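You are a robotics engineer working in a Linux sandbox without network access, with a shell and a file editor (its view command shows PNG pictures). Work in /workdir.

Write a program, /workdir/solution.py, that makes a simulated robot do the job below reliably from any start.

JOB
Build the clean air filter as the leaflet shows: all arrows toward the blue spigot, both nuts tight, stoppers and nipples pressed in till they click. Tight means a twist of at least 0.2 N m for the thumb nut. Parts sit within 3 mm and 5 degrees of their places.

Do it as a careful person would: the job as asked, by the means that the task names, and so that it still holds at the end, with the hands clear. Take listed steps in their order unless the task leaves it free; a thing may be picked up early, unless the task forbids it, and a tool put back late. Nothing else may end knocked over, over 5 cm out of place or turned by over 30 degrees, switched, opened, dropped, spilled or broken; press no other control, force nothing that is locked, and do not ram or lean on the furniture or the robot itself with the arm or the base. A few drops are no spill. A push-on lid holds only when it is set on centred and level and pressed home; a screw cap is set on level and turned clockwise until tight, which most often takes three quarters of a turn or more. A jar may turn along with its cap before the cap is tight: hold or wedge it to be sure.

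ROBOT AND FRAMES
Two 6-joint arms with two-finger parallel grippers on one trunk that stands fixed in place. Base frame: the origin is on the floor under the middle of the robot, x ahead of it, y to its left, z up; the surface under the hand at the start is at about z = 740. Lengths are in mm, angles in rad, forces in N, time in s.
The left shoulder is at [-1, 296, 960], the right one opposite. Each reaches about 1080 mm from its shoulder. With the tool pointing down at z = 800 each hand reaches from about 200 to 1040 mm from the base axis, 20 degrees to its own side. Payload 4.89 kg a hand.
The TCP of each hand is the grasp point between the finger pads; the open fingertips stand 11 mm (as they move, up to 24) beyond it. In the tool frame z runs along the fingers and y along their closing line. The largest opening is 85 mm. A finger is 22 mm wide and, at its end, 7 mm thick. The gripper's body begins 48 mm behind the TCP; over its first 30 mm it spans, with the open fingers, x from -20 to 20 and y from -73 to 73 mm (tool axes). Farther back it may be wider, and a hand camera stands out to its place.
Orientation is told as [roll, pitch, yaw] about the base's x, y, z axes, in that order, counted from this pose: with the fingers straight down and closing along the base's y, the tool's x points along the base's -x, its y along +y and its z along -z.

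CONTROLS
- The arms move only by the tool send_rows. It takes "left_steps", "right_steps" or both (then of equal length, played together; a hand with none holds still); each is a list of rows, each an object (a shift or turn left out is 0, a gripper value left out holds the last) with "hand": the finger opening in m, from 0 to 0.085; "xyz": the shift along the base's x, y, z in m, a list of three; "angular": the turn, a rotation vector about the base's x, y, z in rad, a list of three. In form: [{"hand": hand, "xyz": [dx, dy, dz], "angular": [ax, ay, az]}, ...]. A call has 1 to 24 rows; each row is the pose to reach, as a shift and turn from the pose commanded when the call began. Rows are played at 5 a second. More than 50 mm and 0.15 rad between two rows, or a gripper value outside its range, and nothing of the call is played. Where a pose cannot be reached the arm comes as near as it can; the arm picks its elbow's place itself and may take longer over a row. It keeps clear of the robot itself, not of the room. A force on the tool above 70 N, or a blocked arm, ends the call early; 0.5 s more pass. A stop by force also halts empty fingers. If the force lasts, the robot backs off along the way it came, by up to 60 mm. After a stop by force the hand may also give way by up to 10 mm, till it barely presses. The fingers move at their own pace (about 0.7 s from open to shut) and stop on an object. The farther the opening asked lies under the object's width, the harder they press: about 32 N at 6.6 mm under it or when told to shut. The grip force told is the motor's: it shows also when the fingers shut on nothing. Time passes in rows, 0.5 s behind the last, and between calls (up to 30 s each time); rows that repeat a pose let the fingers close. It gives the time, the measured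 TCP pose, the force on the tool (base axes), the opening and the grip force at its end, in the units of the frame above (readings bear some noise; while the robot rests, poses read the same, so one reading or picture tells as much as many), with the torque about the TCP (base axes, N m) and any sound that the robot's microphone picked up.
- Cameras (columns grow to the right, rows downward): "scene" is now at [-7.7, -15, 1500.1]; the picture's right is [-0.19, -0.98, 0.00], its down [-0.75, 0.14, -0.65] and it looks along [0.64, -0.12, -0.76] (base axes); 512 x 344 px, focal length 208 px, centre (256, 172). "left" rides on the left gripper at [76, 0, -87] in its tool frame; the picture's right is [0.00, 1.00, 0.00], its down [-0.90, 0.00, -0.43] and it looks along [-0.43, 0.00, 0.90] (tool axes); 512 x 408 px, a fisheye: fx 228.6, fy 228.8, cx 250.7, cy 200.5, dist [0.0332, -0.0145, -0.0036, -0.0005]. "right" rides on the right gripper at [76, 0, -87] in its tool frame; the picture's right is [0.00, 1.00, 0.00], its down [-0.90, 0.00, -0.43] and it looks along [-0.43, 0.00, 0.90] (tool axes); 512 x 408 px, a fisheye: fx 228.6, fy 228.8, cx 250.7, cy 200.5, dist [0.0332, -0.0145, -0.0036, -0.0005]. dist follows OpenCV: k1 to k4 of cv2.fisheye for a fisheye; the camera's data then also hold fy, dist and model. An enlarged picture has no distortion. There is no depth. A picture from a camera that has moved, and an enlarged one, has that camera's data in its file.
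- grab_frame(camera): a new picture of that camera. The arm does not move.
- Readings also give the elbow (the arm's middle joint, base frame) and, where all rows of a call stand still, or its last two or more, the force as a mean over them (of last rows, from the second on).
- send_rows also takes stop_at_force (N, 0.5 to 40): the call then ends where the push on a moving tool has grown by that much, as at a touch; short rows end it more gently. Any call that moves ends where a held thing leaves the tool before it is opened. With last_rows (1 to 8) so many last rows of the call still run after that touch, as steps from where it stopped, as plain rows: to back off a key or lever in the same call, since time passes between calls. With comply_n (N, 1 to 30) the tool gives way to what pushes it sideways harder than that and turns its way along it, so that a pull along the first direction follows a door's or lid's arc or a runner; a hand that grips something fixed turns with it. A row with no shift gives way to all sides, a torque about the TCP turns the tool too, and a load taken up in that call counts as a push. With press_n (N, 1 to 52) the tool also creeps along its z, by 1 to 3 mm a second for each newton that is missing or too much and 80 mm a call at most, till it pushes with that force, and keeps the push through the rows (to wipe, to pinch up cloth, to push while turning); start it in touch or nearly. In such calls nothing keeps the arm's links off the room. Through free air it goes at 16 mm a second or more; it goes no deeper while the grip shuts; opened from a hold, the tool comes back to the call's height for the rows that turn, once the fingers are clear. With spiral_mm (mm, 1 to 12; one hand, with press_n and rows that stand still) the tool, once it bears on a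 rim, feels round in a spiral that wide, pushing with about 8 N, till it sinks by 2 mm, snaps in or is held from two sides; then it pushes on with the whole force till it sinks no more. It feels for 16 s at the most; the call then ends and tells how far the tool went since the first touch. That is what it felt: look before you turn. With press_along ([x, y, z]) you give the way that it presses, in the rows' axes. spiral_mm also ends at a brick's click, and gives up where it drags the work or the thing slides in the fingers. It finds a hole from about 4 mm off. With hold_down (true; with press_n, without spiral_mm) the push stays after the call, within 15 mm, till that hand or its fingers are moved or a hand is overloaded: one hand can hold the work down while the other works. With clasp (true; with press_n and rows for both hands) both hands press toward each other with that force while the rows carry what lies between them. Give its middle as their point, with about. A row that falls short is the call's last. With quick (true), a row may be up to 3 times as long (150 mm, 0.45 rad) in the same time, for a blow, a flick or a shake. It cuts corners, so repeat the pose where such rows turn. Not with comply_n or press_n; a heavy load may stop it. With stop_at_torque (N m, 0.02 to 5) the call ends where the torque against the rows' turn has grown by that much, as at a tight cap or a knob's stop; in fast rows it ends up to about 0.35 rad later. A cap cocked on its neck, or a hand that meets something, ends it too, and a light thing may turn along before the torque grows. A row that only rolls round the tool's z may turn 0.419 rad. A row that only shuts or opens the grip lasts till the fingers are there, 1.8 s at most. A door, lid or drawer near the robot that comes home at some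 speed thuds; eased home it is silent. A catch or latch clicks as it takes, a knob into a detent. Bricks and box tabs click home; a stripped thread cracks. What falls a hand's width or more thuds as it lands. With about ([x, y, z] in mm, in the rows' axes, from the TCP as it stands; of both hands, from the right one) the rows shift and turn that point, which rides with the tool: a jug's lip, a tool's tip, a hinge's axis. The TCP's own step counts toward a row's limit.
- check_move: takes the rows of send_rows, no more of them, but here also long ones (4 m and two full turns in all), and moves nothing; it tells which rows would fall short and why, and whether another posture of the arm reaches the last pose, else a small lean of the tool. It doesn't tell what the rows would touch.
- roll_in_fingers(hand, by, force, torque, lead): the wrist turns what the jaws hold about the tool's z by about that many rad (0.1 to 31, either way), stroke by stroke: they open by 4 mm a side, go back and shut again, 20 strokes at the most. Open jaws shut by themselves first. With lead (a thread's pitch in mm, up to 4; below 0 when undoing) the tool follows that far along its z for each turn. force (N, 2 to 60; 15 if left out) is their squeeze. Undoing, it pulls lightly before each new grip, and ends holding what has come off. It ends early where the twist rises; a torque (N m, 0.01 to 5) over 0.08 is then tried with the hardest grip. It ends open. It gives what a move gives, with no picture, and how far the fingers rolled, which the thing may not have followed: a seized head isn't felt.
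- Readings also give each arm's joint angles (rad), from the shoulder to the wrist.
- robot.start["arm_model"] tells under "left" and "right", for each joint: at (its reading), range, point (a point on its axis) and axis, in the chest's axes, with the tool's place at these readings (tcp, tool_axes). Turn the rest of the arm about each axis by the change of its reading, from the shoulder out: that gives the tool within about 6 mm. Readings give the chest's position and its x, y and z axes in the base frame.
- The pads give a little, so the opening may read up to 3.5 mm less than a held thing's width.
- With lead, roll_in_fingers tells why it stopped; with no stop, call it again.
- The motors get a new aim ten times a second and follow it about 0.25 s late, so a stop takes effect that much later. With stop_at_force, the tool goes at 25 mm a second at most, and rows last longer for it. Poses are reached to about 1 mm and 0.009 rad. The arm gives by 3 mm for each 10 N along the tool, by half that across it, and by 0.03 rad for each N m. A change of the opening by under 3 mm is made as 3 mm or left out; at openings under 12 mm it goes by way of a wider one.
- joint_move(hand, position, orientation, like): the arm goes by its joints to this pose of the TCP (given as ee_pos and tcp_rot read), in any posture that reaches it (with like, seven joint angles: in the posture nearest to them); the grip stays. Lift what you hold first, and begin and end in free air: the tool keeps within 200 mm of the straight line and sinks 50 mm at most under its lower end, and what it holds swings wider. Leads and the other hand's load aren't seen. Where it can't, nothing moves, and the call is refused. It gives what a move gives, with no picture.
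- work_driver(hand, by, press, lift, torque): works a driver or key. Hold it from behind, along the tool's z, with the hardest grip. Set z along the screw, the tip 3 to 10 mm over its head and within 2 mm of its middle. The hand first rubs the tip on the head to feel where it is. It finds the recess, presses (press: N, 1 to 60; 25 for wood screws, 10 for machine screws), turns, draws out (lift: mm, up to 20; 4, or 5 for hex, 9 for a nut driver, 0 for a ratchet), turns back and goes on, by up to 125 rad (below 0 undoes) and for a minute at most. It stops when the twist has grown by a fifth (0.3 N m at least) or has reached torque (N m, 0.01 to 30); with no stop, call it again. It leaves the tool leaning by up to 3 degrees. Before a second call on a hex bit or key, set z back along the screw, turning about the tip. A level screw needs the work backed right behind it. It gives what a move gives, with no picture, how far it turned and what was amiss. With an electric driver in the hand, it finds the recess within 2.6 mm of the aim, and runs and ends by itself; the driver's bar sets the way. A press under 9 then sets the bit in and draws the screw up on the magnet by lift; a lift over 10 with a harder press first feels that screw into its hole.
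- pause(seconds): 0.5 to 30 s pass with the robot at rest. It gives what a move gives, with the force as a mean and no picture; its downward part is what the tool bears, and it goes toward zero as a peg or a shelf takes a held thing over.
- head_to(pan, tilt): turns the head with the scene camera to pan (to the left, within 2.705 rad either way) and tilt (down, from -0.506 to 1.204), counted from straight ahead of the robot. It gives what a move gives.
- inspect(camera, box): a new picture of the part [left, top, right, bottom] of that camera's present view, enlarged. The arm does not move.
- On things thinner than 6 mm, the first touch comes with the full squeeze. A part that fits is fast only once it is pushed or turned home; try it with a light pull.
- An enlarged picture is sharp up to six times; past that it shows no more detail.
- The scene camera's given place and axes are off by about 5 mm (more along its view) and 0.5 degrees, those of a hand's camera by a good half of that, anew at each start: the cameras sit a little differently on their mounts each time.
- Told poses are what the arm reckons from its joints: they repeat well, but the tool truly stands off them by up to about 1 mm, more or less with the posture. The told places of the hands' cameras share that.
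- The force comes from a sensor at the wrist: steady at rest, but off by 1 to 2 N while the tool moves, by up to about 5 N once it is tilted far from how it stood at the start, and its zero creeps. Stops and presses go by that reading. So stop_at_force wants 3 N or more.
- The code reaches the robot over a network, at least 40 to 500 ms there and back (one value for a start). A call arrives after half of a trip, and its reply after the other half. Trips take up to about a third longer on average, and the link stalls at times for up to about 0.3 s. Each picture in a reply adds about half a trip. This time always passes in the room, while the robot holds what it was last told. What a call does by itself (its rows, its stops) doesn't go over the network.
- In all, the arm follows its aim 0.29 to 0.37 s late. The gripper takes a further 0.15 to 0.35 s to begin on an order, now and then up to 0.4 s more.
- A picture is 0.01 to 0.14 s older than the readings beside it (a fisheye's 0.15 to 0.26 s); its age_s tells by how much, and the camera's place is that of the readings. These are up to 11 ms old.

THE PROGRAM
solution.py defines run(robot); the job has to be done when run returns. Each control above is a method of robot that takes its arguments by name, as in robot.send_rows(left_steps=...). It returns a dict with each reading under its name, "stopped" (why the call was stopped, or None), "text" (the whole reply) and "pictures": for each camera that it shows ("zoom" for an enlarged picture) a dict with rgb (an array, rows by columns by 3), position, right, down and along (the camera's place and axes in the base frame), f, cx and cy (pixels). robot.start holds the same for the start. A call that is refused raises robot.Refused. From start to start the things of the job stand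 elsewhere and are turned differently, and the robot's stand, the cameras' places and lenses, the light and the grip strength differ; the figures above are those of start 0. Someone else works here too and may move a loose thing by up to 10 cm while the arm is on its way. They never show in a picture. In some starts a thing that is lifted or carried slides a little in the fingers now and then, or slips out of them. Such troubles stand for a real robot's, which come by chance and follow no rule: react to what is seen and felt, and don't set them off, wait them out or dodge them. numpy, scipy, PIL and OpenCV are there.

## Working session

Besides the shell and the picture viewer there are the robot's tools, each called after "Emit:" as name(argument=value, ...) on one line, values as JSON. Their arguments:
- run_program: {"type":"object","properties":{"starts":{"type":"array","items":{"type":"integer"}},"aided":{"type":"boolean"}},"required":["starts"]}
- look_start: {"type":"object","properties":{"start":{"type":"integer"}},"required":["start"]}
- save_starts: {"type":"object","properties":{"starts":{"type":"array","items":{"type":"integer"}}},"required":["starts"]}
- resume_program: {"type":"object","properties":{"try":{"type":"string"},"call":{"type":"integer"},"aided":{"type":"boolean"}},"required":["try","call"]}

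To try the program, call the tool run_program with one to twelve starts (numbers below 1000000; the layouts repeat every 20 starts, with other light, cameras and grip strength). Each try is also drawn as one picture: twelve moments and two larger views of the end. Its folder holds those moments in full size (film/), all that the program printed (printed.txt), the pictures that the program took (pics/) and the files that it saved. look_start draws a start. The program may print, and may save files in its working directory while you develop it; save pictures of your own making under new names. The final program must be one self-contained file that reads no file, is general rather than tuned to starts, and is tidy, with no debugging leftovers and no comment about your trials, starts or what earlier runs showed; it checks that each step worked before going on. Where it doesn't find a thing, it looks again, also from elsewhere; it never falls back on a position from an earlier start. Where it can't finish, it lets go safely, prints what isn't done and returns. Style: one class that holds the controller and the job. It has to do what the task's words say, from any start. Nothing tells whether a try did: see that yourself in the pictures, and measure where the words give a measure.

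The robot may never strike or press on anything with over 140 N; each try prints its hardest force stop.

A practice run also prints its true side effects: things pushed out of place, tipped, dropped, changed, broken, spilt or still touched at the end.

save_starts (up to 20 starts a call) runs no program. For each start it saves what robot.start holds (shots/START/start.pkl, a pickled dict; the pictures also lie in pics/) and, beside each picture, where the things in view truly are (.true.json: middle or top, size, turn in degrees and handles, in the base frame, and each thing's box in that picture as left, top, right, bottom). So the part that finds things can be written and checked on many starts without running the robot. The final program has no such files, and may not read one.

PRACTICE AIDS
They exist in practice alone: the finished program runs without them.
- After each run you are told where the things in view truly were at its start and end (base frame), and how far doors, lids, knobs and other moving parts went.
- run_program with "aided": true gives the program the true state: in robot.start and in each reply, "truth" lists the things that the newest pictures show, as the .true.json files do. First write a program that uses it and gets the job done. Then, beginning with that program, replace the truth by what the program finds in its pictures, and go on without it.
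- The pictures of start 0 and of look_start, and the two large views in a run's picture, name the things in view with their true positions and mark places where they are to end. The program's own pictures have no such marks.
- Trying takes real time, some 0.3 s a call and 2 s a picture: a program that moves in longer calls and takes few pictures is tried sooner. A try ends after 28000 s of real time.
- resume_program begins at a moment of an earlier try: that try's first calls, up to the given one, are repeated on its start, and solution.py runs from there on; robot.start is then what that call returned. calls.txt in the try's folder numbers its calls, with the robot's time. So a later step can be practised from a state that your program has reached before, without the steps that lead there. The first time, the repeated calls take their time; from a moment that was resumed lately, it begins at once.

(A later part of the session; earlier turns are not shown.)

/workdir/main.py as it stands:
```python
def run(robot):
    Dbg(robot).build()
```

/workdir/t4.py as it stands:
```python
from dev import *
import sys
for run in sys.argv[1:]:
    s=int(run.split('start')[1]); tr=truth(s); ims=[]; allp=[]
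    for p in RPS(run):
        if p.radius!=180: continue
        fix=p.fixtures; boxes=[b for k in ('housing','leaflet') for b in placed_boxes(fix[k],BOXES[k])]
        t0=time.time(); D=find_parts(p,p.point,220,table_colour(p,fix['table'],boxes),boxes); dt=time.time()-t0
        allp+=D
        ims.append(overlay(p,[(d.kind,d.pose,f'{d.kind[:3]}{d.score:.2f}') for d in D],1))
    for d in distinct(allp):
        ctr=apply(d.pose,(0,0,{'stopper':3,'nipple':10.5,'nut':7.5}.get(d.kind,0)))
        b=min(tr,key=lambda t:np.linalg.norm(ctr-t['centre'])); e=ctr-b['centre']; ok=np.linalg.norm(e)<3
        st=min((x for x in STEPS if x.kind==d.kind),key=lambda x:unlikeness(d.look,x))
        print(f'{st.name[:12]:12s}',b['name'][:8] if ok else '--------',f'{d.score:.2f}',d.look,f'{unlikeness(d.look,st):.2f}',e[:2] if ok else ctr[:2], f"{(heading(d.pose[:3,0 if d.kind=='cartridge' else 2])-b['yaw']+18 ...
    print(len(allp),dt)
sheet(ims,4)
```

```bash
cd /workdir
wc -l src/*; grep -v "as was asked" runs/010_start0/printed.txt | cut -c1-190 | head -150
```

```text
  111 src/10_geom.py
  148 src/20_models.py
  106 src/25_arm.py
  188 src/30_vision.py
  124 src/40_find.py
  129 src/45_grasps.py
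  153 src/50_control.py
  272 src/60_job.py
 1231 total
table (750.0,-135.0,740.0) yaw 0.0 up [0. 0. 1.]
housing (711.6,-128.5,808.0) yaw -90.2 up [0. 0. 1.]
block (591.7,-132.2,756.0) yaw 90.0 up [0. 0. 1.]
leaflet (871.1,-88.8,744.0) yaw -2.1 up [ 0.48 -0.02  0.88]
calibrated left [1.92 0.46 0.11] [0.02 0.13 0.12] (714.0,-125.8,808.1) yaw -90.3 up [0. 0. 1.] (591.4,-129.4,756.0) yaw 89.8 up [0. 0. 1.] t 26.5
calibrated right [ 1.33 -1.44  2.44] [-0.   -0.17  0.28] (715.1,-126.6,808.1) yaw -90.4 up [0. 0. 1.] (592.5,-130.2,756.0) yaw 89.6 up [0. 0. 1.] t 50.0
SURVEY t 89.8 cover 513,-122 1.00; safety  674,-451 0.92; carbon  616,-403 0.91; flow st 631,106 0.89; coarse  788,159 0.87; mesh gu 809,-262 0.84; medium  588,-521 0.84; fine ca 784,252 0.8
PLAN mesh guard at [ 809.41 -261.56] right w16 o30 tilt 0 cam low cost 4.4 direct 0.3s call 45
  [22] t100 confirm cartridge 0.81 d [-0.23  0.21  0.  ] r [0.   0.   0.31] 
  [22] t106 grasp cartridge 16.10 d [0.12 0.04 0.4 ] r [-0.05  0.16 -0.29] 
  [23] t111 grip cartridge 0.88 d [-1.53 -0.28  1.05] r [-0.3   0.49  0.14] 
  [24] t111 seat housing 0.88 d [-0.9   0.16  0.  ] r [0.   0.   0.07] 
  [24] t117 insert cartridge -1.44 d [ 1.01  0.24 -1.44] r [ 0.08  0.09 -0.22] F [-0.4, -0.8, 5.5] z 813.1
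PLAN coarse cartridge at [788.49 159.45] left w16 o30 tilt 0 cam low cost 3.8 direct 0.4s call 59
  [25] t133 confirm cartridge 0.88 d [ 0.74 -0.38  0.  ] r [ 0.    0.   -0.19] 
  [25] t138 grasp cartridge 16.10 d [ 0.47  0.23 -0.1 ] r [ 0.09 -0.08  0.24] 
  [26] t147 grip cartridge 0.90 d [ 0.99 -0.19  1.  ] r [ 0.14  0.74 -0.02] 
  [27] t147 seat housing 0.88 d [-0.71  1.02  0.  ] r [0.   0.   0.17] 
  [27] t153 insert cartridge -1.00 d [ 0.72  0.03 -1.  ] r [-0.14  0.11  0.22] F [-0.1, 0.2, 4.2] z 813.0
PLAN medium cartridge at [ 587.86 -521.08] right w55 o69 tilt 15 cam low cost 11.0 relay [ 800.09 -494.96] 0.8s call 75
  [28] t166 confirm cartridge 0.63 d [-0.29 -1.68  0.  ] r [ 0.    0.   -1.23] 
  [28] t172 grasp cartridge 55.20 d [ 0.75  0.01 -0.27] r [-0.08  0.11  0.08] 
  [29] t177 grip cartridge 0.75 d [-0.63  0.36  0.53] r [-0.32  0.19 -0.36] 
SURVEY t 191.9 cover 513,-122 1.00; safety  674,-451 0.92; carbon  616,-403 0.91; flow st 631,106 0.89; fine ca 784,252 0.81; absolut 514,100 0.78; medium  799,-495 0.74; stopper 504,-437 0.
PLAN medium cartridge at [ 798.9  -495.04] right w16 o30 tilt 15 cam low cost 4.1 direct 0.2s call 90
  [31] t202 confirm cartridge 0.80 d [0.07 0.22 0.  ] r [ 0.    0.   -0.18] 
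  [31] t208 grasp cartridge 16.10 d [-0.    0.21 -0.03] r [ 0.07  0.09 -0.03] 
  [32] t217 grip cartridge 0.84 d [-0.37 -0.46  0.77] r [-0.15  0.55  0.18] 
  [33] t217 seat housing 0.87 d [ 1.16 -0.98  0.  ] r [ 0.    0.   -0.23] 
  [33] t223 insert cartridge -0.63 d [ 0.7   0.06 -0.63] r [ 0.19  0.14 -0.05] F [-0.1, -0.2, 7.6] z 812.9
PLAN fine cartridge at [783.52 252.29] left w16 o30 tilt 0 cam low cost 3.2 direct 0.3s call 105
  [34] t235 confirm cartridge 0.86 d [ 0.03 -0.53  0.  ] r [0.   0.   0.06] 
  [34] t241 grasp cartridge 16.10 d [-0.75 -0.27  0.3 ] r [-0.08 -0.41 -0.07] 
  [35] t246 grip cartridge 0.89 d [-0.29 -0.21  0.41] r [-0.51  0.43  0.21] 
  [36] t246 seat housing 0.84 d [-0.73  0.78  0.  ] r [0.   0.   0.21] 
  [36] t253 insert cartridge -0.20 d [ 0.45  0.1  -0.2 ] r [ 0.23 -0.2   0.02] F [0.2, 0.0, 1.3] z 813.6
PLAN carbon cartridge at [ 616.12 -403.01] right w16 o30 tilt 0 cam low cost 3.4 direct 0.5s call 119
  [37] t266 confirm cartridge 0.79 d [-1.11 -1.6   0.  ] r [ 0.    0.   -0.35] 
  [37] t272 grasp cartridge 16.10 d [ 0.28 -0.6   0.  ] r [-0.3   0.08  0.08] 
  [38] t278 grip cartridge 0.87 d [-0.16 -0.3   1.38] r [ 0.18  0.72 -0.29] 
  [39] t278 seat housing 0.88 d [ 1.07 -0.99  0.  ] r [ 0.    0.   -0.23] 
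  [39] t284 insert cartridge -1.18 d [ 0.43 -0.29 -1.18] r [ 0.21 -0.09 -0.03] F [-0.3, 3.2, 6.7] z 813.3
PLAN absolute cartridge at [514.35 100.1 ] right w16 o30 tilt 0 cam low cost 1.7 direct 0.8s call 133
  [40] t293 confirm cartridge 0.81 d [-1.19 -0.09  0.  ] r [0.   0.   0.53] 
  [40] t299 grasp cartridge 16.10 d [ 0.53 -0.11 -0.2 ] r [-0.18  0.11  0.29] 
  [41] t305 grip cartridge 0.93 d [-0.73 -0.48  1.  ] r [-0.74  0.67 -0.1 ] 
  [42] t305 seat housing 0.88 d [0.34 0.07 0.  ] r [ 0.    0.   -0.08] 
  [42] t311 insert cartridge -1.19 d [ 0.85  0.22 -1.19] r [ 0.11  0.27 -0.24] F [-1.5, -0.3, 7.6] z 812.7
PLAN safety cartridge at [ 673.97 -450.71] right w16 o30 tilt 0 cam low cost 2.3 direct 0.4s call 146
  [43] t321 confirm cartridge 0.82 d [-0.07  0.81  0.  ] r [ 0.  0. -0.] 
  [43] t326 grasp cartridge 16.10 d [ 0.7  -0.29  0.2 ] r [-0.15  0.18  0.41] 
  [44] t334 grip cartridge 0.87 d [-0.58 -0.65  1.01] r [-0.27  0.64 -0.69] 
  [45] t334 seat housing 0.88 d [-0.08 -0.19  0.  ] r [0.   0.   0.07] 
  [45] t340 insert cartridge -1.20 d [ 0.67  0.63 -1.2 ] r [-0.24  0.24  0.04] F [-1.1, 0.6, 7.9] z 813.1
PLAN flow straightener at [630.72 106.17] right w16 o30 tilt 0 cam low cost 2.7 direct 0.6s call 160
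  [46] t348 confirm cartridge 0.85 d [-1.01 -1.08  0.  ] r [0.   0.   0.39] 
  [46] t355 grasp cartridge 16.10 d [-0.61  0.2   0.1 ] r [ 0.08  0.1  -0.15] 
  [47] t361 grip cartridge 0.93 d [-0.78  0.12  1.53] r [-0.1   0.81  0.7 ] 
  [48] t361 seat housing 0.90 d [0.61 0.24 0.  ] r [ 0.    0.   -0.02] 
  [48] t367 insert cartridge -1.22 d [ 0.33  0.39 -1.22] r [-0.12  0.07  0.04] F [-0.6, 0.7, 3.0] z 813.5
PLAN cover at [ 513.42 -122.18] right w36 o50 tilt 0 cam low cost 0.2 direct 0.4s call 173
  [49] t374 confirm cover 0.88 d [0.84 0.29 0.  ] r [0.   0.   0.78] 
  [49] t381 grasp cover 36.10 d [0.04 0.29 0.09] r [ 0.13  0.4  -0.14] 
  [50] t386 grip cover 0.23 d [-0.1   0.02  0.59] r [-0.13  0.46  0.28] 
  [50] t389 insert cover 6.70 d [-0.4  -0.01  6.7 ] r [-0.   -0.23  0.27] F [-1.3, 1.5, -0.4] z 850.6
  [51] t391 grip cover 0.24 d [-0.17  0.02  0.46] r [-0.1   0.55  0.33] 
  [51] t394 insert cover 6.60 d [0.1  0.29 6.6 ] r [-0.11  0.    0.27] F [-1.9, 0.8, -0.5] z 850.5
  [52] t396 grip cover 0.24 d [-0.08  0.01  0.27] r [-0.14  0.32  0.41] 
  [52] t398 insert cover 21.90 d [-0.19  0.29 21.9 ] r [-0.12 -0.17  0.15] F [-0.4, 1.3, -1.4] z 865.8
  [53] t400 grip cover 0.24 d [-0.09  0.03  0.38] r [-0.16  0.41  0.42] 
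  [53] t403 insert cover 14.30 d [-0.31 -1.31 14.3 ] r [ 0.57 -0.12  0.15] F [-0.7, 0.2, -2.3] z 858.2
  [54] t404 grip cover 0.41 d [-0.61 -0.1   3.51] r [ 0.03  0.12 -0.26] 
  [54] t408 insert cover 2.88 d [-0.85  0.11  2.88] r [-0.32 -0.11  0.53] F [-0.8, 1.1, 0.0] z 850.3
  [55] t410 grip cover 0.77 d [0.66 0.08 3.5 ] r [-0.23  0.59  0.47] 
  [55] t414 insert cover -0.81 d [ 0.02 -0.05 -0.81] r [-0.2   0.08  0.05] F [0.0, 0.4, -1.4] z 850.1
PLAN thumb nut at [ 433.88 -131.31] right w26 o40 tilt 0 cam low cost 0.3 direct 1.8s call 205
  [56] t421 confirm nut 0.72 d [ 0.32 -1.67  0.  ] r [0.  0.  1.6] 
  [56] t429 grasp nut 26.00 d [ 0.09 -0.62 -0.1 ] r [-0.15 -0.09 -0.09] 
  [57] t435 grip nut 0.59 d [-1.4  -0.77  0.87] r [-0.33  1.48  0.01] 
  [58] t435 seat cover 0.47 d [-1.81  1.25  0.  ] r [ 0.   0.  -0.5] 
  [58] t438 insert nut -0.61 d [-1.02 -0.43  6.69] r [-0.07  0.02 -0.08] F [-0.3, 0.0, -1.2] z 851.5
   #218 t507.8 roll_in_fingers ['fingers rolled: 17.453', 'strokes: 7']
  [58] t508 roll nut 4.30 d [ 1.3 -0.7 -4.3] r [  1.88  -1.61 -98.79] F [-0.1, 0.5, 0.4] z 847.2
   #219 t574.0 roll_in_fingers ['fingers rolled: 15.708', 'strokes: 6']
  [58] t574 roll nut 8.50 d [ 2.2  1.  -8.5] r [  1.44  -0.94 -98.98] F [-0.6, 0.0, 1.0] z 843.0
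   #220 t620.1 roll_in_fingers ['fingers rolled: 4.817', 'strokes: 5', 'stopped: the twist at the wrist rose to the torque asked for']
  [58] t620 roll nut 9.70 d [ 2.4 -0.1 -9.7] r [-0.6   2.2  75.97] F [-0.2, 0.3, 1.2] z 841.8
PLAN thumb nut at [ 608.1  -340.79] right w26 o40 tilt 0 cam low cost 0.2 direct 2.1s call 221
  [59] t627 confirm nut 0.70 d [-2.52 -0.68  0.  ] r [ 0.   0.  -0.2] 
  [59] t634 grasp nut 26.00 d [-0.08 -0.43  0.2 ] r [ 0.08 -0.19 -0.11] 
  [60] t639 grip nut 0.69 d [-1.19 -0.44  1.07] r [-0.13  0.13  0.  ] 
  [61] t639 seat cover 0.90 d [ 2.22 -1.26  0.  ] r [0.   0.   0.14] 
  [61] t643 insert nut 0.44 d [0.82 0.61 7.74] r [ 0.05 -0.4   0.11] F [-0.2, 0.7, 0.5] z 853.1
   #234 t711.5 roll_in_fingers ['fingers rolled: 17.628', 'strokes: 7']
  [61] t712 roll nut 4.80 d [ 0.2  0.2 -4.8] r [   0.99   -0.23 -109.09] F [-0.4, 0.1, 1.2] z 848.3
   #235 t777.3 roll_in_fingers ['fingers rolled: 15.708', 'strokes: 6']
  [61] t777 roll nut 7.40 d [-0.2 -0.3 -7.4] r [   0.51    0.49 -108.81] F [-0.3, 0.9, 1.1] z 845.7
   #236 t839.7 roll_in_fingers ['fingers rolled: 7.348', 'strokes: 7', 'stopped: the twist at the wrist rose to the torque asked for']
  [61] t840 roll nut 7.60 d [ 0.  -0.3 -7.6] r [ -1.02   0.67 170.62] F [-0.8, 0.4, 1.0] z 845.5
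PLAN stopper at [ 488.34 -371.83] right w16 o30 tilt 40 cam low cost 0.5 direct 0.5s call 237
  [62] t850 confirm stopper 0.67 d [-0.04  0.04  0.  ] r [ 0.  -0.  -0.1] 
  [62] t858 grasp stopper 16.10 d [-0.63  0.75  0.04] r [0.03 0.25 0.14] 
  [63] t867 grip stopper 0.72 d [-0.64  0.01  0.75] r [-0.01  2.21 -0.04] 
  [64] t867 seat cover 0.38 d [-1.6   1.61  0.  ] r [0.   0.   0.42] 
stopper: the housing is not where it was
  [65] t874 grip stopper 0.75 d [ 0.19 -0.42  0.12] r [-0.05  0.35 -0.23] 
SURVEY t 887.0 stopper 504,-437 0.84; red nip 545,-412 0.78; stopper 876,-412 0.77; stopper 483,-73 0.75; blue ni 603,237 0.44
PLAN stopper at [482.68 -72.97] right w16 o30 tilt 40 cam high cost 0.7 direct 0.5s call 257
  [67] t897 confirm stopper 0.71 d [ 0.79 -0.42  0.  ] r [-0.    0.    0.06] 
  [67] t905 grasp stopper 15.60 d [0.17 0.1  0.34] r [ 0.14  0.11 -0.17] 
stopper: the right arm has no clear way
  [68] t910 grip stopper 0.78 d [-1.25  0.14  1.87] r [-0.02  1.65  0.1 ] 
SURVEY t 922.5 stopper 504,-437 0.84; stopper 481,-75 0.79; red nip 545,-412 0.78; stopper 876,-412 0.77; blue ni 603,237 0.44
PLAN stopper at [480.93 -74.56] right w16 o30 tilt 40 cam high cost 0.7 direct 0.5s call 273
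  [70] t927 confirm stopper 0.68 d [-0.02 -0.27  0.  ] r [-0.  -0.   0.1] 
  [70] t935 grasp stopper 15.60 d [ 0.24 -0.05  0.24] r [0.17 0.25 0.2 ] 
stopper: the right arm has no clear way
  [71] t940 grip stopper 0.79 d [-1.31 -0.45  1.94] r [ 0.11  1.23 -0.52] 
SURVEY t 952.4 stopper 504,-437 0.84; stopper 479,-74 0.79; red nip 545,-412 0.78; stopper 876,-412 0.77; blue ni 603,237 0.44
PLAN stopper at [479.46 -73.87] right w16 o30 tilt 40 cam high cost 0.7 direct 0.5s call 288
  [73] t957 confirm stopper 0.69 d [ 0.6  -0.54  0.  ] r [-0.   -0.    0.09] 
  [73] t965 grasp stopper 15.60 d [-0.47  0.36  0.14] r [0.15 0.01 0.07] 
stopper: the right arm has no clear way
  [74] t970 grip stopper 0.75 d [-1.31  0.09  1.56] r [ 0.06  1.24 -0.28] 
SURVEY t 982.4 stopper 504,-437 0.84; stopper 480,-74 0.81; red nip 545,-412 0.78; stopper 876,-412 0.77; blue ni 603,237 0.44
PLAN stopper at [479.73 -74.02] right w16 o30 tilt 40 cam high cost 0.7 direct 0.5s call 303
  [76] t987 confirm stopper 0.68 d [ 0.28 -0.22  0.  ] r [ 0.    0.   -0.03] 
  [76] t995 grasp stopper 15.60 d [ 0.05 -0.17  0.44] r [ 0.19  0.05 -0.18] 
stopper: the right arm has no clear way
  [77] t1001 grip stopper 0.77 d [-0.84  0.24  1.23] r [ 0.03  0.28 -0.17] 
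SURVEY t 1012.9 stopper 504,-437 0.84; stopper 480,-75 0.80; red nip 545,-412 0.78; stopper 876,-412 0.77; blue ni 603,237 0.44
PLAN stopper at [479.94 -74.91] right w16 o30 tilt 40 cam high cost 0.7 direct 0.5s call 318
  [79] t1018 confirm stopper 0.70 d [ 0.36 -0.18  0.  ] r [-0.   -0.    0.04] 
  [79] t1025 grasp stopper 0.00 d [ 0.02 -0.46 -0.36] r [ 0.06 -0.24  0.11] 
stopper: the fingers did not close on it
Not done: stopper, stopper, stopper, red nipple, blue nipple
```

```bash
cd /workdir && ls && cat build.sh && wc -l src/*.py && nproc && free -g
```

```text
base.py
build.sh
dbg.py
dev.py
exp.py
g.py
kin.py
lay.py
main.py
meas.py
mos.py
pics
room.py
room2.py
runs
sheet.py
shots
solution.py
src
start0
t1.py
t2.py
t3.py
t4.py
t5.py
tv.py
v
#!/bin/sh
# no argument: development build with logging; "final": the plain program
cd /workdir
if [ "$1" = final ]; then cat src/*.py > solution.py; else cat src/[1-8]*.py dbg.py main.py > solution.py; fi
python -c "import ast;ast.parse(open('solution.py').read())"; wc -l solution.py
  111 src/10_geom.py
  148 src/20_models.py
  106 src/25_arm.py
  188 src/30_vision.py
  124 src/40_find.py
  129 src/45_grasps.py
  153 src/50_control.py
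  272 src/60_job.py
 1231 total
2
               total        used        free      shared  buff/cache   available
Mem:               3           0           3           0           0           3
Swap:              0           0           0
```

```bash
cd /workdir && cat src/10_geom.py src/20_models.py src/25_arm.py
```

```text
"""Builds the clean air filter: eight cartridges, the cover, two nuts, three stoppers and two nipples.

Parts are found by fitting their edges to the hand cameras' pictures. Every grasp and every move is
first tried on a model of the arms and the room. Lengths are in mm; poses are 4 x 4 matrices.
"""
from functools import lru_cache
from itertools import product
from types import SimpleNamespace as Thing

import cv2
import numpy as np
from scipy import fft
from scipy.optimize import linear_sum_assignment
from scipy.spatial.transform import Rotation

X, Y, Z = np.eye(3)
TABLE_Z = 740.0
CRUISE_Z = 862.0
TOOL_DOWN = np.diag([-1.0, 1.0, -1.0, 1.0])


# ---------------------------------------------------------------- poses

def shift(x=0.0, y=0.0, z=0.0):
    pose = np.eye(4)
    pose[:3, 3] = x, y, z
    return pose


def twist(rotvec):
    pose = np.eye(4)
    pose[:3, :3] = cv2.Rodrigues(np.asarray(rotvec, float))[0]
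    return pose


def turn(axis, degrees):
    return twist(axis * np.radians(degrees))


def inv(pose):
    return np.linalg.inv(pose)


def apply(pose, points):
    return np.asarray(points, float) @ pose[:3, :3].T + pose[:3, 3]


def unit(v):
    return v / np.maximum(np.linalg.norm(v, axis=-1, keepdims=True), 1e-9)


def rotvec_between(a, b):
    return Rotation.from_matrix(b[:3, :3] @ a[:3, :3].T).as_rotvec()


def degrees_between(a, b):
    return np.degrees(np.linalg.norm(rotvec_between(a, b)))


def distance(a, b):
    return np.linalg.norm(a[:3, 3] - b[:3, 3])


def heading(v):
    return np.degrees(np.arctan2(v[1], v[0]))


def nudged(pose, step, axes=np.eye(3)):
    """The pose shifted by step[:3] and turned about its origin by step[3:] degrees, along the given axes."""
    moved = pose.copy()
    moved[:3, :3] = cv2.Rodrigues(axes @ np.radians(step[3:]))[0] @ pose[:3, :3]
    moved[:3, 3] += axes @ step[:3]
    return moved


# ---------------------------------------------------------------- boxes: (x0, x1, y0, y1, z0, z1) in a frame

def placed_boxes(pose, boxes):
    """A list of (inverse pose of the box's middle, half sizes)."""
    spans = np.reshape(boxes, (-1, 3, 2))
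    back = inv(pose)
    return [(shift(*-span.mean(1)) @ back, np.abs(span[:, 1] - span[:, 0]) / 2) for span in spans]


def box_distances(points, boxes):
    """The signed distance from each box (rows) to each point (columns)."""
    back, half = (np.array(column) for column in zip(*boxes))
    out = np.abs(points @ back[:, :3, :3].transpose(0, 2, 1) + back[:, None, :3, 3]) - half[:, None]
    return np.linalg.norm(np.maximum(out, 0), axis=-1) + np.minimum(out.max(-1), 0)


def hidden(points, eye, boxes):
    """Which points lie behind or inside one of the boxes, as seen from the eye."""
    covered = np.zeros(points.shape[:-1], bool)
    for back, half in boxes:
        start = apply(back, eye)
        ray = apply(back, points) - start + 1e-9
        a, b = (-half - start) / ray, (half - start) / ray
        near, far = np.minimum(a, b).max(-1), np.maximum(a, b).min(-1)
        covered |= (near < far) & (near < 1) & (far > 0)
    return covered


def box_points(box, step):
    """A grid of points on the surface of a box."""
    spans = np.reshape(box, (3, 2))
    lines = [np.linspace(a, b, int(np.ceil(abs(b - a) / step)) + 1) for a, b in spans]
    grid = np.array(list(product(*lines)))
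    return grid[((grid == spans[:, 0]) | (grid == spans[:, 1])).any(1)]


# ---------------------------------------------------------------- edge models: rows of (point, tangent)

def polyline(corners, z, step, closed=True):
    corners = np.array([(*c, z)[:3] for c in corners], float)
    rows = []
    for a, b in zip(corners, np.roll(corners, -1, 0) if closed else corners[1:]):
        n = max(1, round(np.linalg.norm(b - a) / step))
        rows += [[*(a + (b - a) * (i + 0.5) / n), *unit(b - a)] for i in range(n)]
    return np.array(rows)


def rectangle(half_x, half_y, z, step, x=0.0):
    return polyline([(x - half_x, -half_y), (x + half_x, -half_y), (x + half_x, half_y), (x - half_x, half_y)], z, step)


def circle(radius, z, step, x=0.0):
    a = np.linspace(0, 2 * np.pi, max(8, round(2 * np.pi * radius / step)), endpoint=False)
    return np.stack([x + radius * np.cos(a), radius * np.sin(a), 0 * a + z, -np.sin(a), np.cos(a), 0 * a], 1)


def cuboid_edges(half, eye, step):
    """The edges of a box about the origin that border a face turned toward the eye."""
    rows = []
    for axis, s, t in product(range(3), (-1, 1), (-1, 1)):
        i, j = (axis + 1) % 3, (axis + 2) % 3
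        if s * eye[i] > half[i] or t * eye[j] > half[j]:
            ends = np.zeros((2, 3))
            ends[:, axis], ends[:, i], ends[:, j] = (1 - half[axis], half[axis] - 1), s * half[i], t * half[j]
            rows.append(polyline(ends, 0, step, closed=False))
    return np.vstack(rows)


def lathe_edges(profile, eye, step):
    """The outline of a solid of revolution about z; the profile lists (z, radius) from the bottom up."""
    zs, rs = np.array(profile, float).T
    rows = [circle(r, z, step) for z, r in profile]
    for (z0, r0), (z1, r1), side in ((a, b, s) for a, b in zip(profile, profile[1:]) for s in (-1, 1)):
        reach = np.hypot(*eye[:2])
        if z1 - z0 > 2 and reach > 2 * r0:
            a = np.arctan2(eye[1], eye[0]) + side * np.arccos(r0 / reach)
            ends = [(r * np.cos(a), r * np.sin(a), z) for z, r in ((z0, r0), (z1, r1))]
            rows.append(polyline(ends, 0, step / 2, closed=False))
    rows = np.vstack(rows)
    sight = unit(eye - rows[:, :3])[:, None]

    def pierced(depths, swell):
        probe = rows[:, None, :3] + sight * depths[:, None]
        return (np.hypot(probe[..., 0], probe[..., 1]) < np.interp(probe[..., 2], zs, rs, -9, -9) + swell).any(1)

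    ahead, behind = pierced(np.arange(0.7, 40, 0.7), -0.1), pierced(-np.arange(2.0, 40, 0.7), -0.9)
    return rows[~ahead & ~behind]


SLOTS = [-133.0 + 38 * k for k in range(8)]
STUDS = (-177.0, 177.0)
STOPPER_HOLES = (-114.0, -76.0, 114.0)
NIPPLE_HOLES = {"red": 38.0, "blue": 76.0}
CARTRIDGE_HALF = np.array([8.0, 27.5, 30.0])
ARROW = [(-6.7, -17.8), (0, -17.8), (0, -23.6), (6.7, -15.2), (0, -6.8), (0, -12.6), (-6.7, -12.6)]
STOPPER = [(-8, 2.8), (-6.5, 4), (-0.01, 4), (0, 8), (12.8, 8), (14, 6.6)]
NIPPLE = STOPPER + [(14.01, 4), (19, 2.8), (19.01, 4), (24, 2.8), (24.01, 4), (29, 2.8)]
NUT = [(0, 8), (4.99, 8), (5, 13.2), (14.3, 13.2), (15, 12.7)]


def cartridge_edges(eye):
    body = cuboid_edges(CARTRIDGE_HALF, eye, 2.0)
    return np.vstack([body, polyline(ARROW, 30, 0.7)]) if eye[2] > 30 else body


def nut_edges(eye):
    return np.vstack([lathe_edges(NUT, eye, 1.0), circle(4.3, 15 if eye[2] > 7 else 0, 0.7)])


def cover_rings(eye=None):
    rings = [(u, r) for u in STUDS for r in (5.7, 8.0)]
    rings += [(u, r) for u in (*STOPPER_HOLES, *NIPPLE_HOLES.values()) for r in (5.3, 7.5)]
    rings += [(u, 12.6) for u in NIPPLE_HOLES.values()]
    return np.vstack([circle(r, 0, 1.5, u) for u, r in rings])


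def housing_edges(eye=None):
    rows = [rectangle(192, 34, 0, 3), rectangle(162, 28.7, 0, 3)]
    return np.vstack(rows + [polyline([(u, -30), (u, 30)], 0, 2, closed=False) for u in (-192, -162, 162, 192)])


def block_edges(eye=None):
    return np.vstack([rectangle(100, 20, 0, 4)] + [circle(5, 0, 3, u) for u in (-80, -40, 0, 40, 80)])


# Frames: z is up in the finished filter and x is along the arrow. The origin is the middle of a cartridge,
# the underside of a nut or of a plug's head, the middle of the top face of the housing, cover, block and
# table, and the middle of the leaflet's lower edge (x into its face, z up the sheet).
EDGES = {
    "cartridge": cartridge_edges,
    "nut": nut_edges,
    "stopper": lambda eye: lathe_edges(STOPPER, eye, 1.0),
    "nipple": lambda eye: lathe_edges(NIPPLE, eye, 1.0),
    "cover": cover_rings,
    "housing": housing_edges,
    "block": block_edges,
    "table": lambda eye: rectangle(350, 500, 0, 10),
    "leaflet": lambda eye: polyline([(0, 210, 0), (0, -210, 0), (0, -210, 297), (0, 210, 297)], 0, 5),
}
BOXES = {
    "cartridge": [(-8, 8, -27.5, 27.5, -30, 30)],
    "nut": [(-13, 13, -13, 13, 0, 15)],
    "stopper": [(-8, 8, -8, 8, 0, 14), (-4, 4, -4, 4, -8, 0)],
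    "nipple": [(-8, 8, -8, 8, 0, 14), (-4, 4, -4, 4, -8, 29)],
    "cover": [(-192, 192, -34, 34, -8, 0), (-18, 18, -7, 7, 0, 22)],
    "housing": [(-192, 192, 24.5, 34, -68, 0), (-192, 192, -34, -24.5, -68, 0), (-192, 192, -45, 45, -68, -60),
                (-192, -162, -34, 34, -68, 0), (162, 192, -34, 34, -68, 0), (-181, -173, -4, 4, 0, 18),
                (173, 181, -4, 4, 0, 18), (-214, -192, -13, 13, -43, -17), (192, 214, -13, 13, -43, -17)],
    "block": [(-100, 100, -20, 20, -16, 0)],
    "leaflet": [(0, 150, -212, 212, -60, 300)],
    "table": [(-350, 350, -500, 500, -200, -2),  # its top, the walls to the right and behind, the cabinet
              (-2000, 900, -900, -510, -740, 1500), (355, 900, -900, 1500, -740, 1500), (-310, 400, 510, 1500, -740, 165)],
}


LARGE = ("housing", "cover", "block", "leaflet")
# How far above its seat a part first meets the filter, and how far above it the hand lets go or begins to turn.
ENTRY = {"cartridge": 60, "cover": 17, "nut": 9, "stopper": 8, "nipple": 8}
STANDOFF = {"cartridge": 0, "cover": 0, "nut": 7.3, "stopper": 3, "nipple": 3}
PLUGS = ("stopper", "nipple")
PROFILES = {"nut": NUT, "stopper": STOPPER, "nipple": NIPPLE}
MIDDLES = {"cartridge": (0, 0, 0), "cover": (0, 0, 0), "nut": (0, 0, 10), "stopper": (0, 0, 7), "nipple": (0, 0, 7)}
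RED_AND_BLUE = {"housing": [(-206, 0, -20), (206, 0, -20)], "cover": [(38, 10, 0), (76, 10, 0)]}

# The leaflet's steps: name, kind, seat in the housing's frame, and how the part looks. A look is the log of
# red and of blue over green, relative to the table's, and the log contrast of the arrow or of the whole part.
STEPS = [
    ("mesh guard", "cartridge", (SLOTS[0], 0, -30), (0.09, -0.08, 0.57)),
    ("coarse cartridge", "cartridge", (SLOTS[1], 0, -30), (-0.23, 0.37, 0.75)),
    ("medium cartridge", "cartridge", (SLOTS[2], 0, -30), (-0.55, -0.6, 0.55)),
    ("fine cartridge", "cartridge", (SLOTS[3], 0, -30), (0.5, 0.0, -0.9)),
    ("carbon cartridge", "cartridge", (SLOTS[4], 0, -30), (0.1, -0.08, 1.25)),
    ("absolute cartridge", "cartridge", (SLOTS[5], 0, -30), (0.12, -0.12, -1.3)),
    ("safety cartridge", "cartridge", (SLOTS[6], 0, -30), (0.4, 0.42, 0.95)),
    ("flow straightener", "cartridge", (SLOTS[7], 0, -30), (0.27, -1.12, -1.15)),
    ("cover", "cover", (0, 0, 9), (0, 0, 0)),
    *(("thumb nut", "nut", (u, 0, 9), (0.3, -0.8, 0.35)) for u in STUDS),
    *(("stopper", "stopper", (u, 0, 9), (0.1, -0.07, -1.0)) for u in STOPPER_HOLES),
    ("red nipple", "nipple", (NIPPLE_HOLES["red"], 0, 9), (1.15, -0.15, -0.85)),
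    ("blue nipple", "nipple", (NIPPLE_HOLES["blue"], 0, 9), (-0.43, 0.47, -0.35)),
]
STEPS = [Thing(name=name, kind=kind, seat=shift(*seat), look=np.array(look)) for name, kind, seat, look in STEPS]


# ---------------------------------------------------------------- the arms and the hands

SIDE = {"left": 1, "right": -1}
SHOULDER = np.array([60.0, 420.0, 960.0])
UPPER_ARM, FOREARM, WRIST_LINK, WRIST_TO_TCP = 425.0, 392.0, 100.0, 242.1
CAMERA = shift(76, 0, -87) @ turn(Y, -25.5) @ turn(Z, 90)
CAMERA_BOX = (60, 97, -14, 14, -114, -82)
PARK = {"left": shift(330, 400, 1250) @ TOOL_DOWN, "right": shift(300, -285, 1300) @ TOOL_DOWN}


def posture(hand, poses):
    """For a stack of tool poses: which are in reach, the roll of the wrist, and balls that enclose the arm."""
    mirror = np.array([1, SIDE[hand], 1])
    x, z = poses[:, :3, 0] * mirror, poses[:, :3, 2] * mirror
    wrist = poses[:, :3, 3] * mirror - SHOULDER - WRIST_TO_TCP * z
    radius = np.maximum(np.hypot(wrist[:, 0], wrist[:, 1]), 135)
    pan = np.arctan2(wrist[:, 1], wrist[:, 0]) + np.arcsin(134 / radius)
    ahead = np.stack([np.cos(pan), np.sin(pan), 0 * pan], 1)
    outward = np.cross(Z, ahead)
    link = unit(np.cross(z, outward))
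    fore_end = wrist - WRIST_LINK * link + 127 * outward
    far, high = (fore_end * ahead).sum(1), fore_end[:, 2]
    bend = np.arccos(np.clip((far ** 2 + high ** 2 - UPPER_ARM ** 2 - FOREARM ** 2) / (2 * UPPER_ARM * FOREARM), -1, 1))
    lift = np.arctan2(far, high) - np.arctan2(FOREARM * np.sin(bend), UPPER_ARM + FOREARM * np.cos(bend))
    pitch = lift + bend - np.arctan2(-link[:, 2], (link * ahead).sum(1))
    roll = np.arctan2(-(x * np.cross(link, z)).sum(1), -(x * link).sum(1)) * SIDE[hand]
    reachable = (bend > 0.22) & (bend < 2.75) & (pitch > -1.0) & (np.abs(roll) < 2.97) & (radius > 220)
    reachable &= np.abs((z * outward).sum(1)) < 0.9
    elbow = UPPER_ARM * (np.sin(lift)[:, None] * ahead + np.cos(lift)[:, None] * Z) - 7 * outward
    balls = [elbow + (fore_end - elbow) * f for f in (0.3, 0.6, 0.8)] + [fore_end + 20 * outward]
    balls += [elbow + 20 * outward, wrist - WRIST_LINK * link - 15 * link, wrist - 15 * z, wrist + 55 * z]
    return reachable, roll, (np.stack(balls, 1) + SHOULDER) * mirror


def fingertip(opening):
    """How far the fingertips stand beyond the TCP."""
    return np.interp(opening, [27, 55, 85], [24, 20, 11])


def finger_boxes(opening):
    h, tip = opening / 2, fingertip(opening)
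    one = [(-11, 11, h, h + 7, tip - 38, tip), (-7.5, 7.5, h + 5, h + 13, tip - 46, tip - 7),
           (-13.5, 13.5, h + 5, h + 30, tip - 58, tip - 42), (-19.5, 19.5, 8, 48 + h / 2, -58, tip - 60),
           (-19.5, 19.5, 8, 68, -90, -58)]
    return one + [(x0, x1, -y1, -y0, z0, z1) for x0, x1, y0, y1, z0, z1 in one]


PALM_BOXES = [(-30, 30, -42, 42, -105, -50), (-38, 38, -38, 38, -160, -90), (-53, -30, -20, 20, -120, -83)]


@lru_cache(None)
def hand_points(opening):
    """Points on the hand, and the room that each of them needs."""
    boxes = finger_boxes(opening)
    fine = np.vstack([box_points(box, 6.5) for box in boxes[:2] + boxes[5:7]])
    coarse = np.vstack([box_points(box, 22) for box in [*boxes[2:5], *boxes[7:], *PALM_BOXES, CAMERA_BOX]])
    return np.vstack([fine, coarse]), np.repeat([0.0, 3.0], [len(fine), len(coarse)])


def clearances(hand, poses, opening, boxes, load=None):
    """For a stack of tool poses, the gap from the arm, the hand and its load to the boxes; -99 if out of reach."""
    reachable, _, balls = posture(hand, poses)
    points, room = hand_points(round(opening))
    if load is not None:
        points, room = np.vstack([points, load]), np.append(room, np.zeros(len(load)))
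    gaps = np.full(len(poses), -99.0)
    for i in np.flatnonzero(reachable):
        camera = apply(poses[i], [(90, 0, -100)])
        if np.linalg.norm(balls[i, :4] - camera, axis=1).min() > 85:
            near = [box for box, gap in zip(boxes, box_distances(poses[i, None, :3, 3], boxes)[:, 0]) if gap < 230]
            gaps[i] = (box_distances(balls[i], boxes) - 50).min()
            if near:
                gaps[i] = min(gaps[i], (box_distances(apply(poses[i], points), near) - room).min())
    return gaps


def sweep(hand, start, goal, step=45.0):
    """Poses on a straight line, close enough to be rows; the wrist rolls evenly, within its range."""
    roll = posture(hand, np.array([start, goal]))[1]
    axis = np.cross(start[:3, 2], goal[:3, 2])
    swing = unit(axis) * np.arctan2(np.linalg.norm(axis), start[:3, 2] @ goal[:3, 2])
    count = int(distance(start, goal) / step) + 1
    while True:
        shares = np.arange(1, count + 1) / count
        poses = np.array([twist(f * swing) @ start for f in shares])
        poses[:, :3, 3] = start[:3, 3] + shares[:, None] * (goal[:3, 3] - start[:3, 3])
        lag = posture(hand, poses)[1] - roll[0] - shares * (roll[1] - roll[0])
        poses = poses @ np.array([twist(Z * a) for a in lag])
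        widest = max(degrees_between(a, b) for a, b in zip([start, *poses], poses))
        if widest < 8 or count > 90:
            return poses
        count = max(count + 1, min(int(count * widest / 7.8), 91))


@lru_cache(None)
def part_points(kind):
    return np.vstack([box_points(box, 30 if kind == "cover" else 14) for box in BOXES[kind]])


def raised(pose, level, opening, load=None):
    """The tool pose, lifted if need be so that no point of the hand or its load is below the level."""
    points = hand_points(round(opening))[0]
    lowest = apply(pose, points if load is None else np.vstack([points, load]))[:, 2].min()
    return shift(z=max(0.0, level - lowest)) @ pose
```

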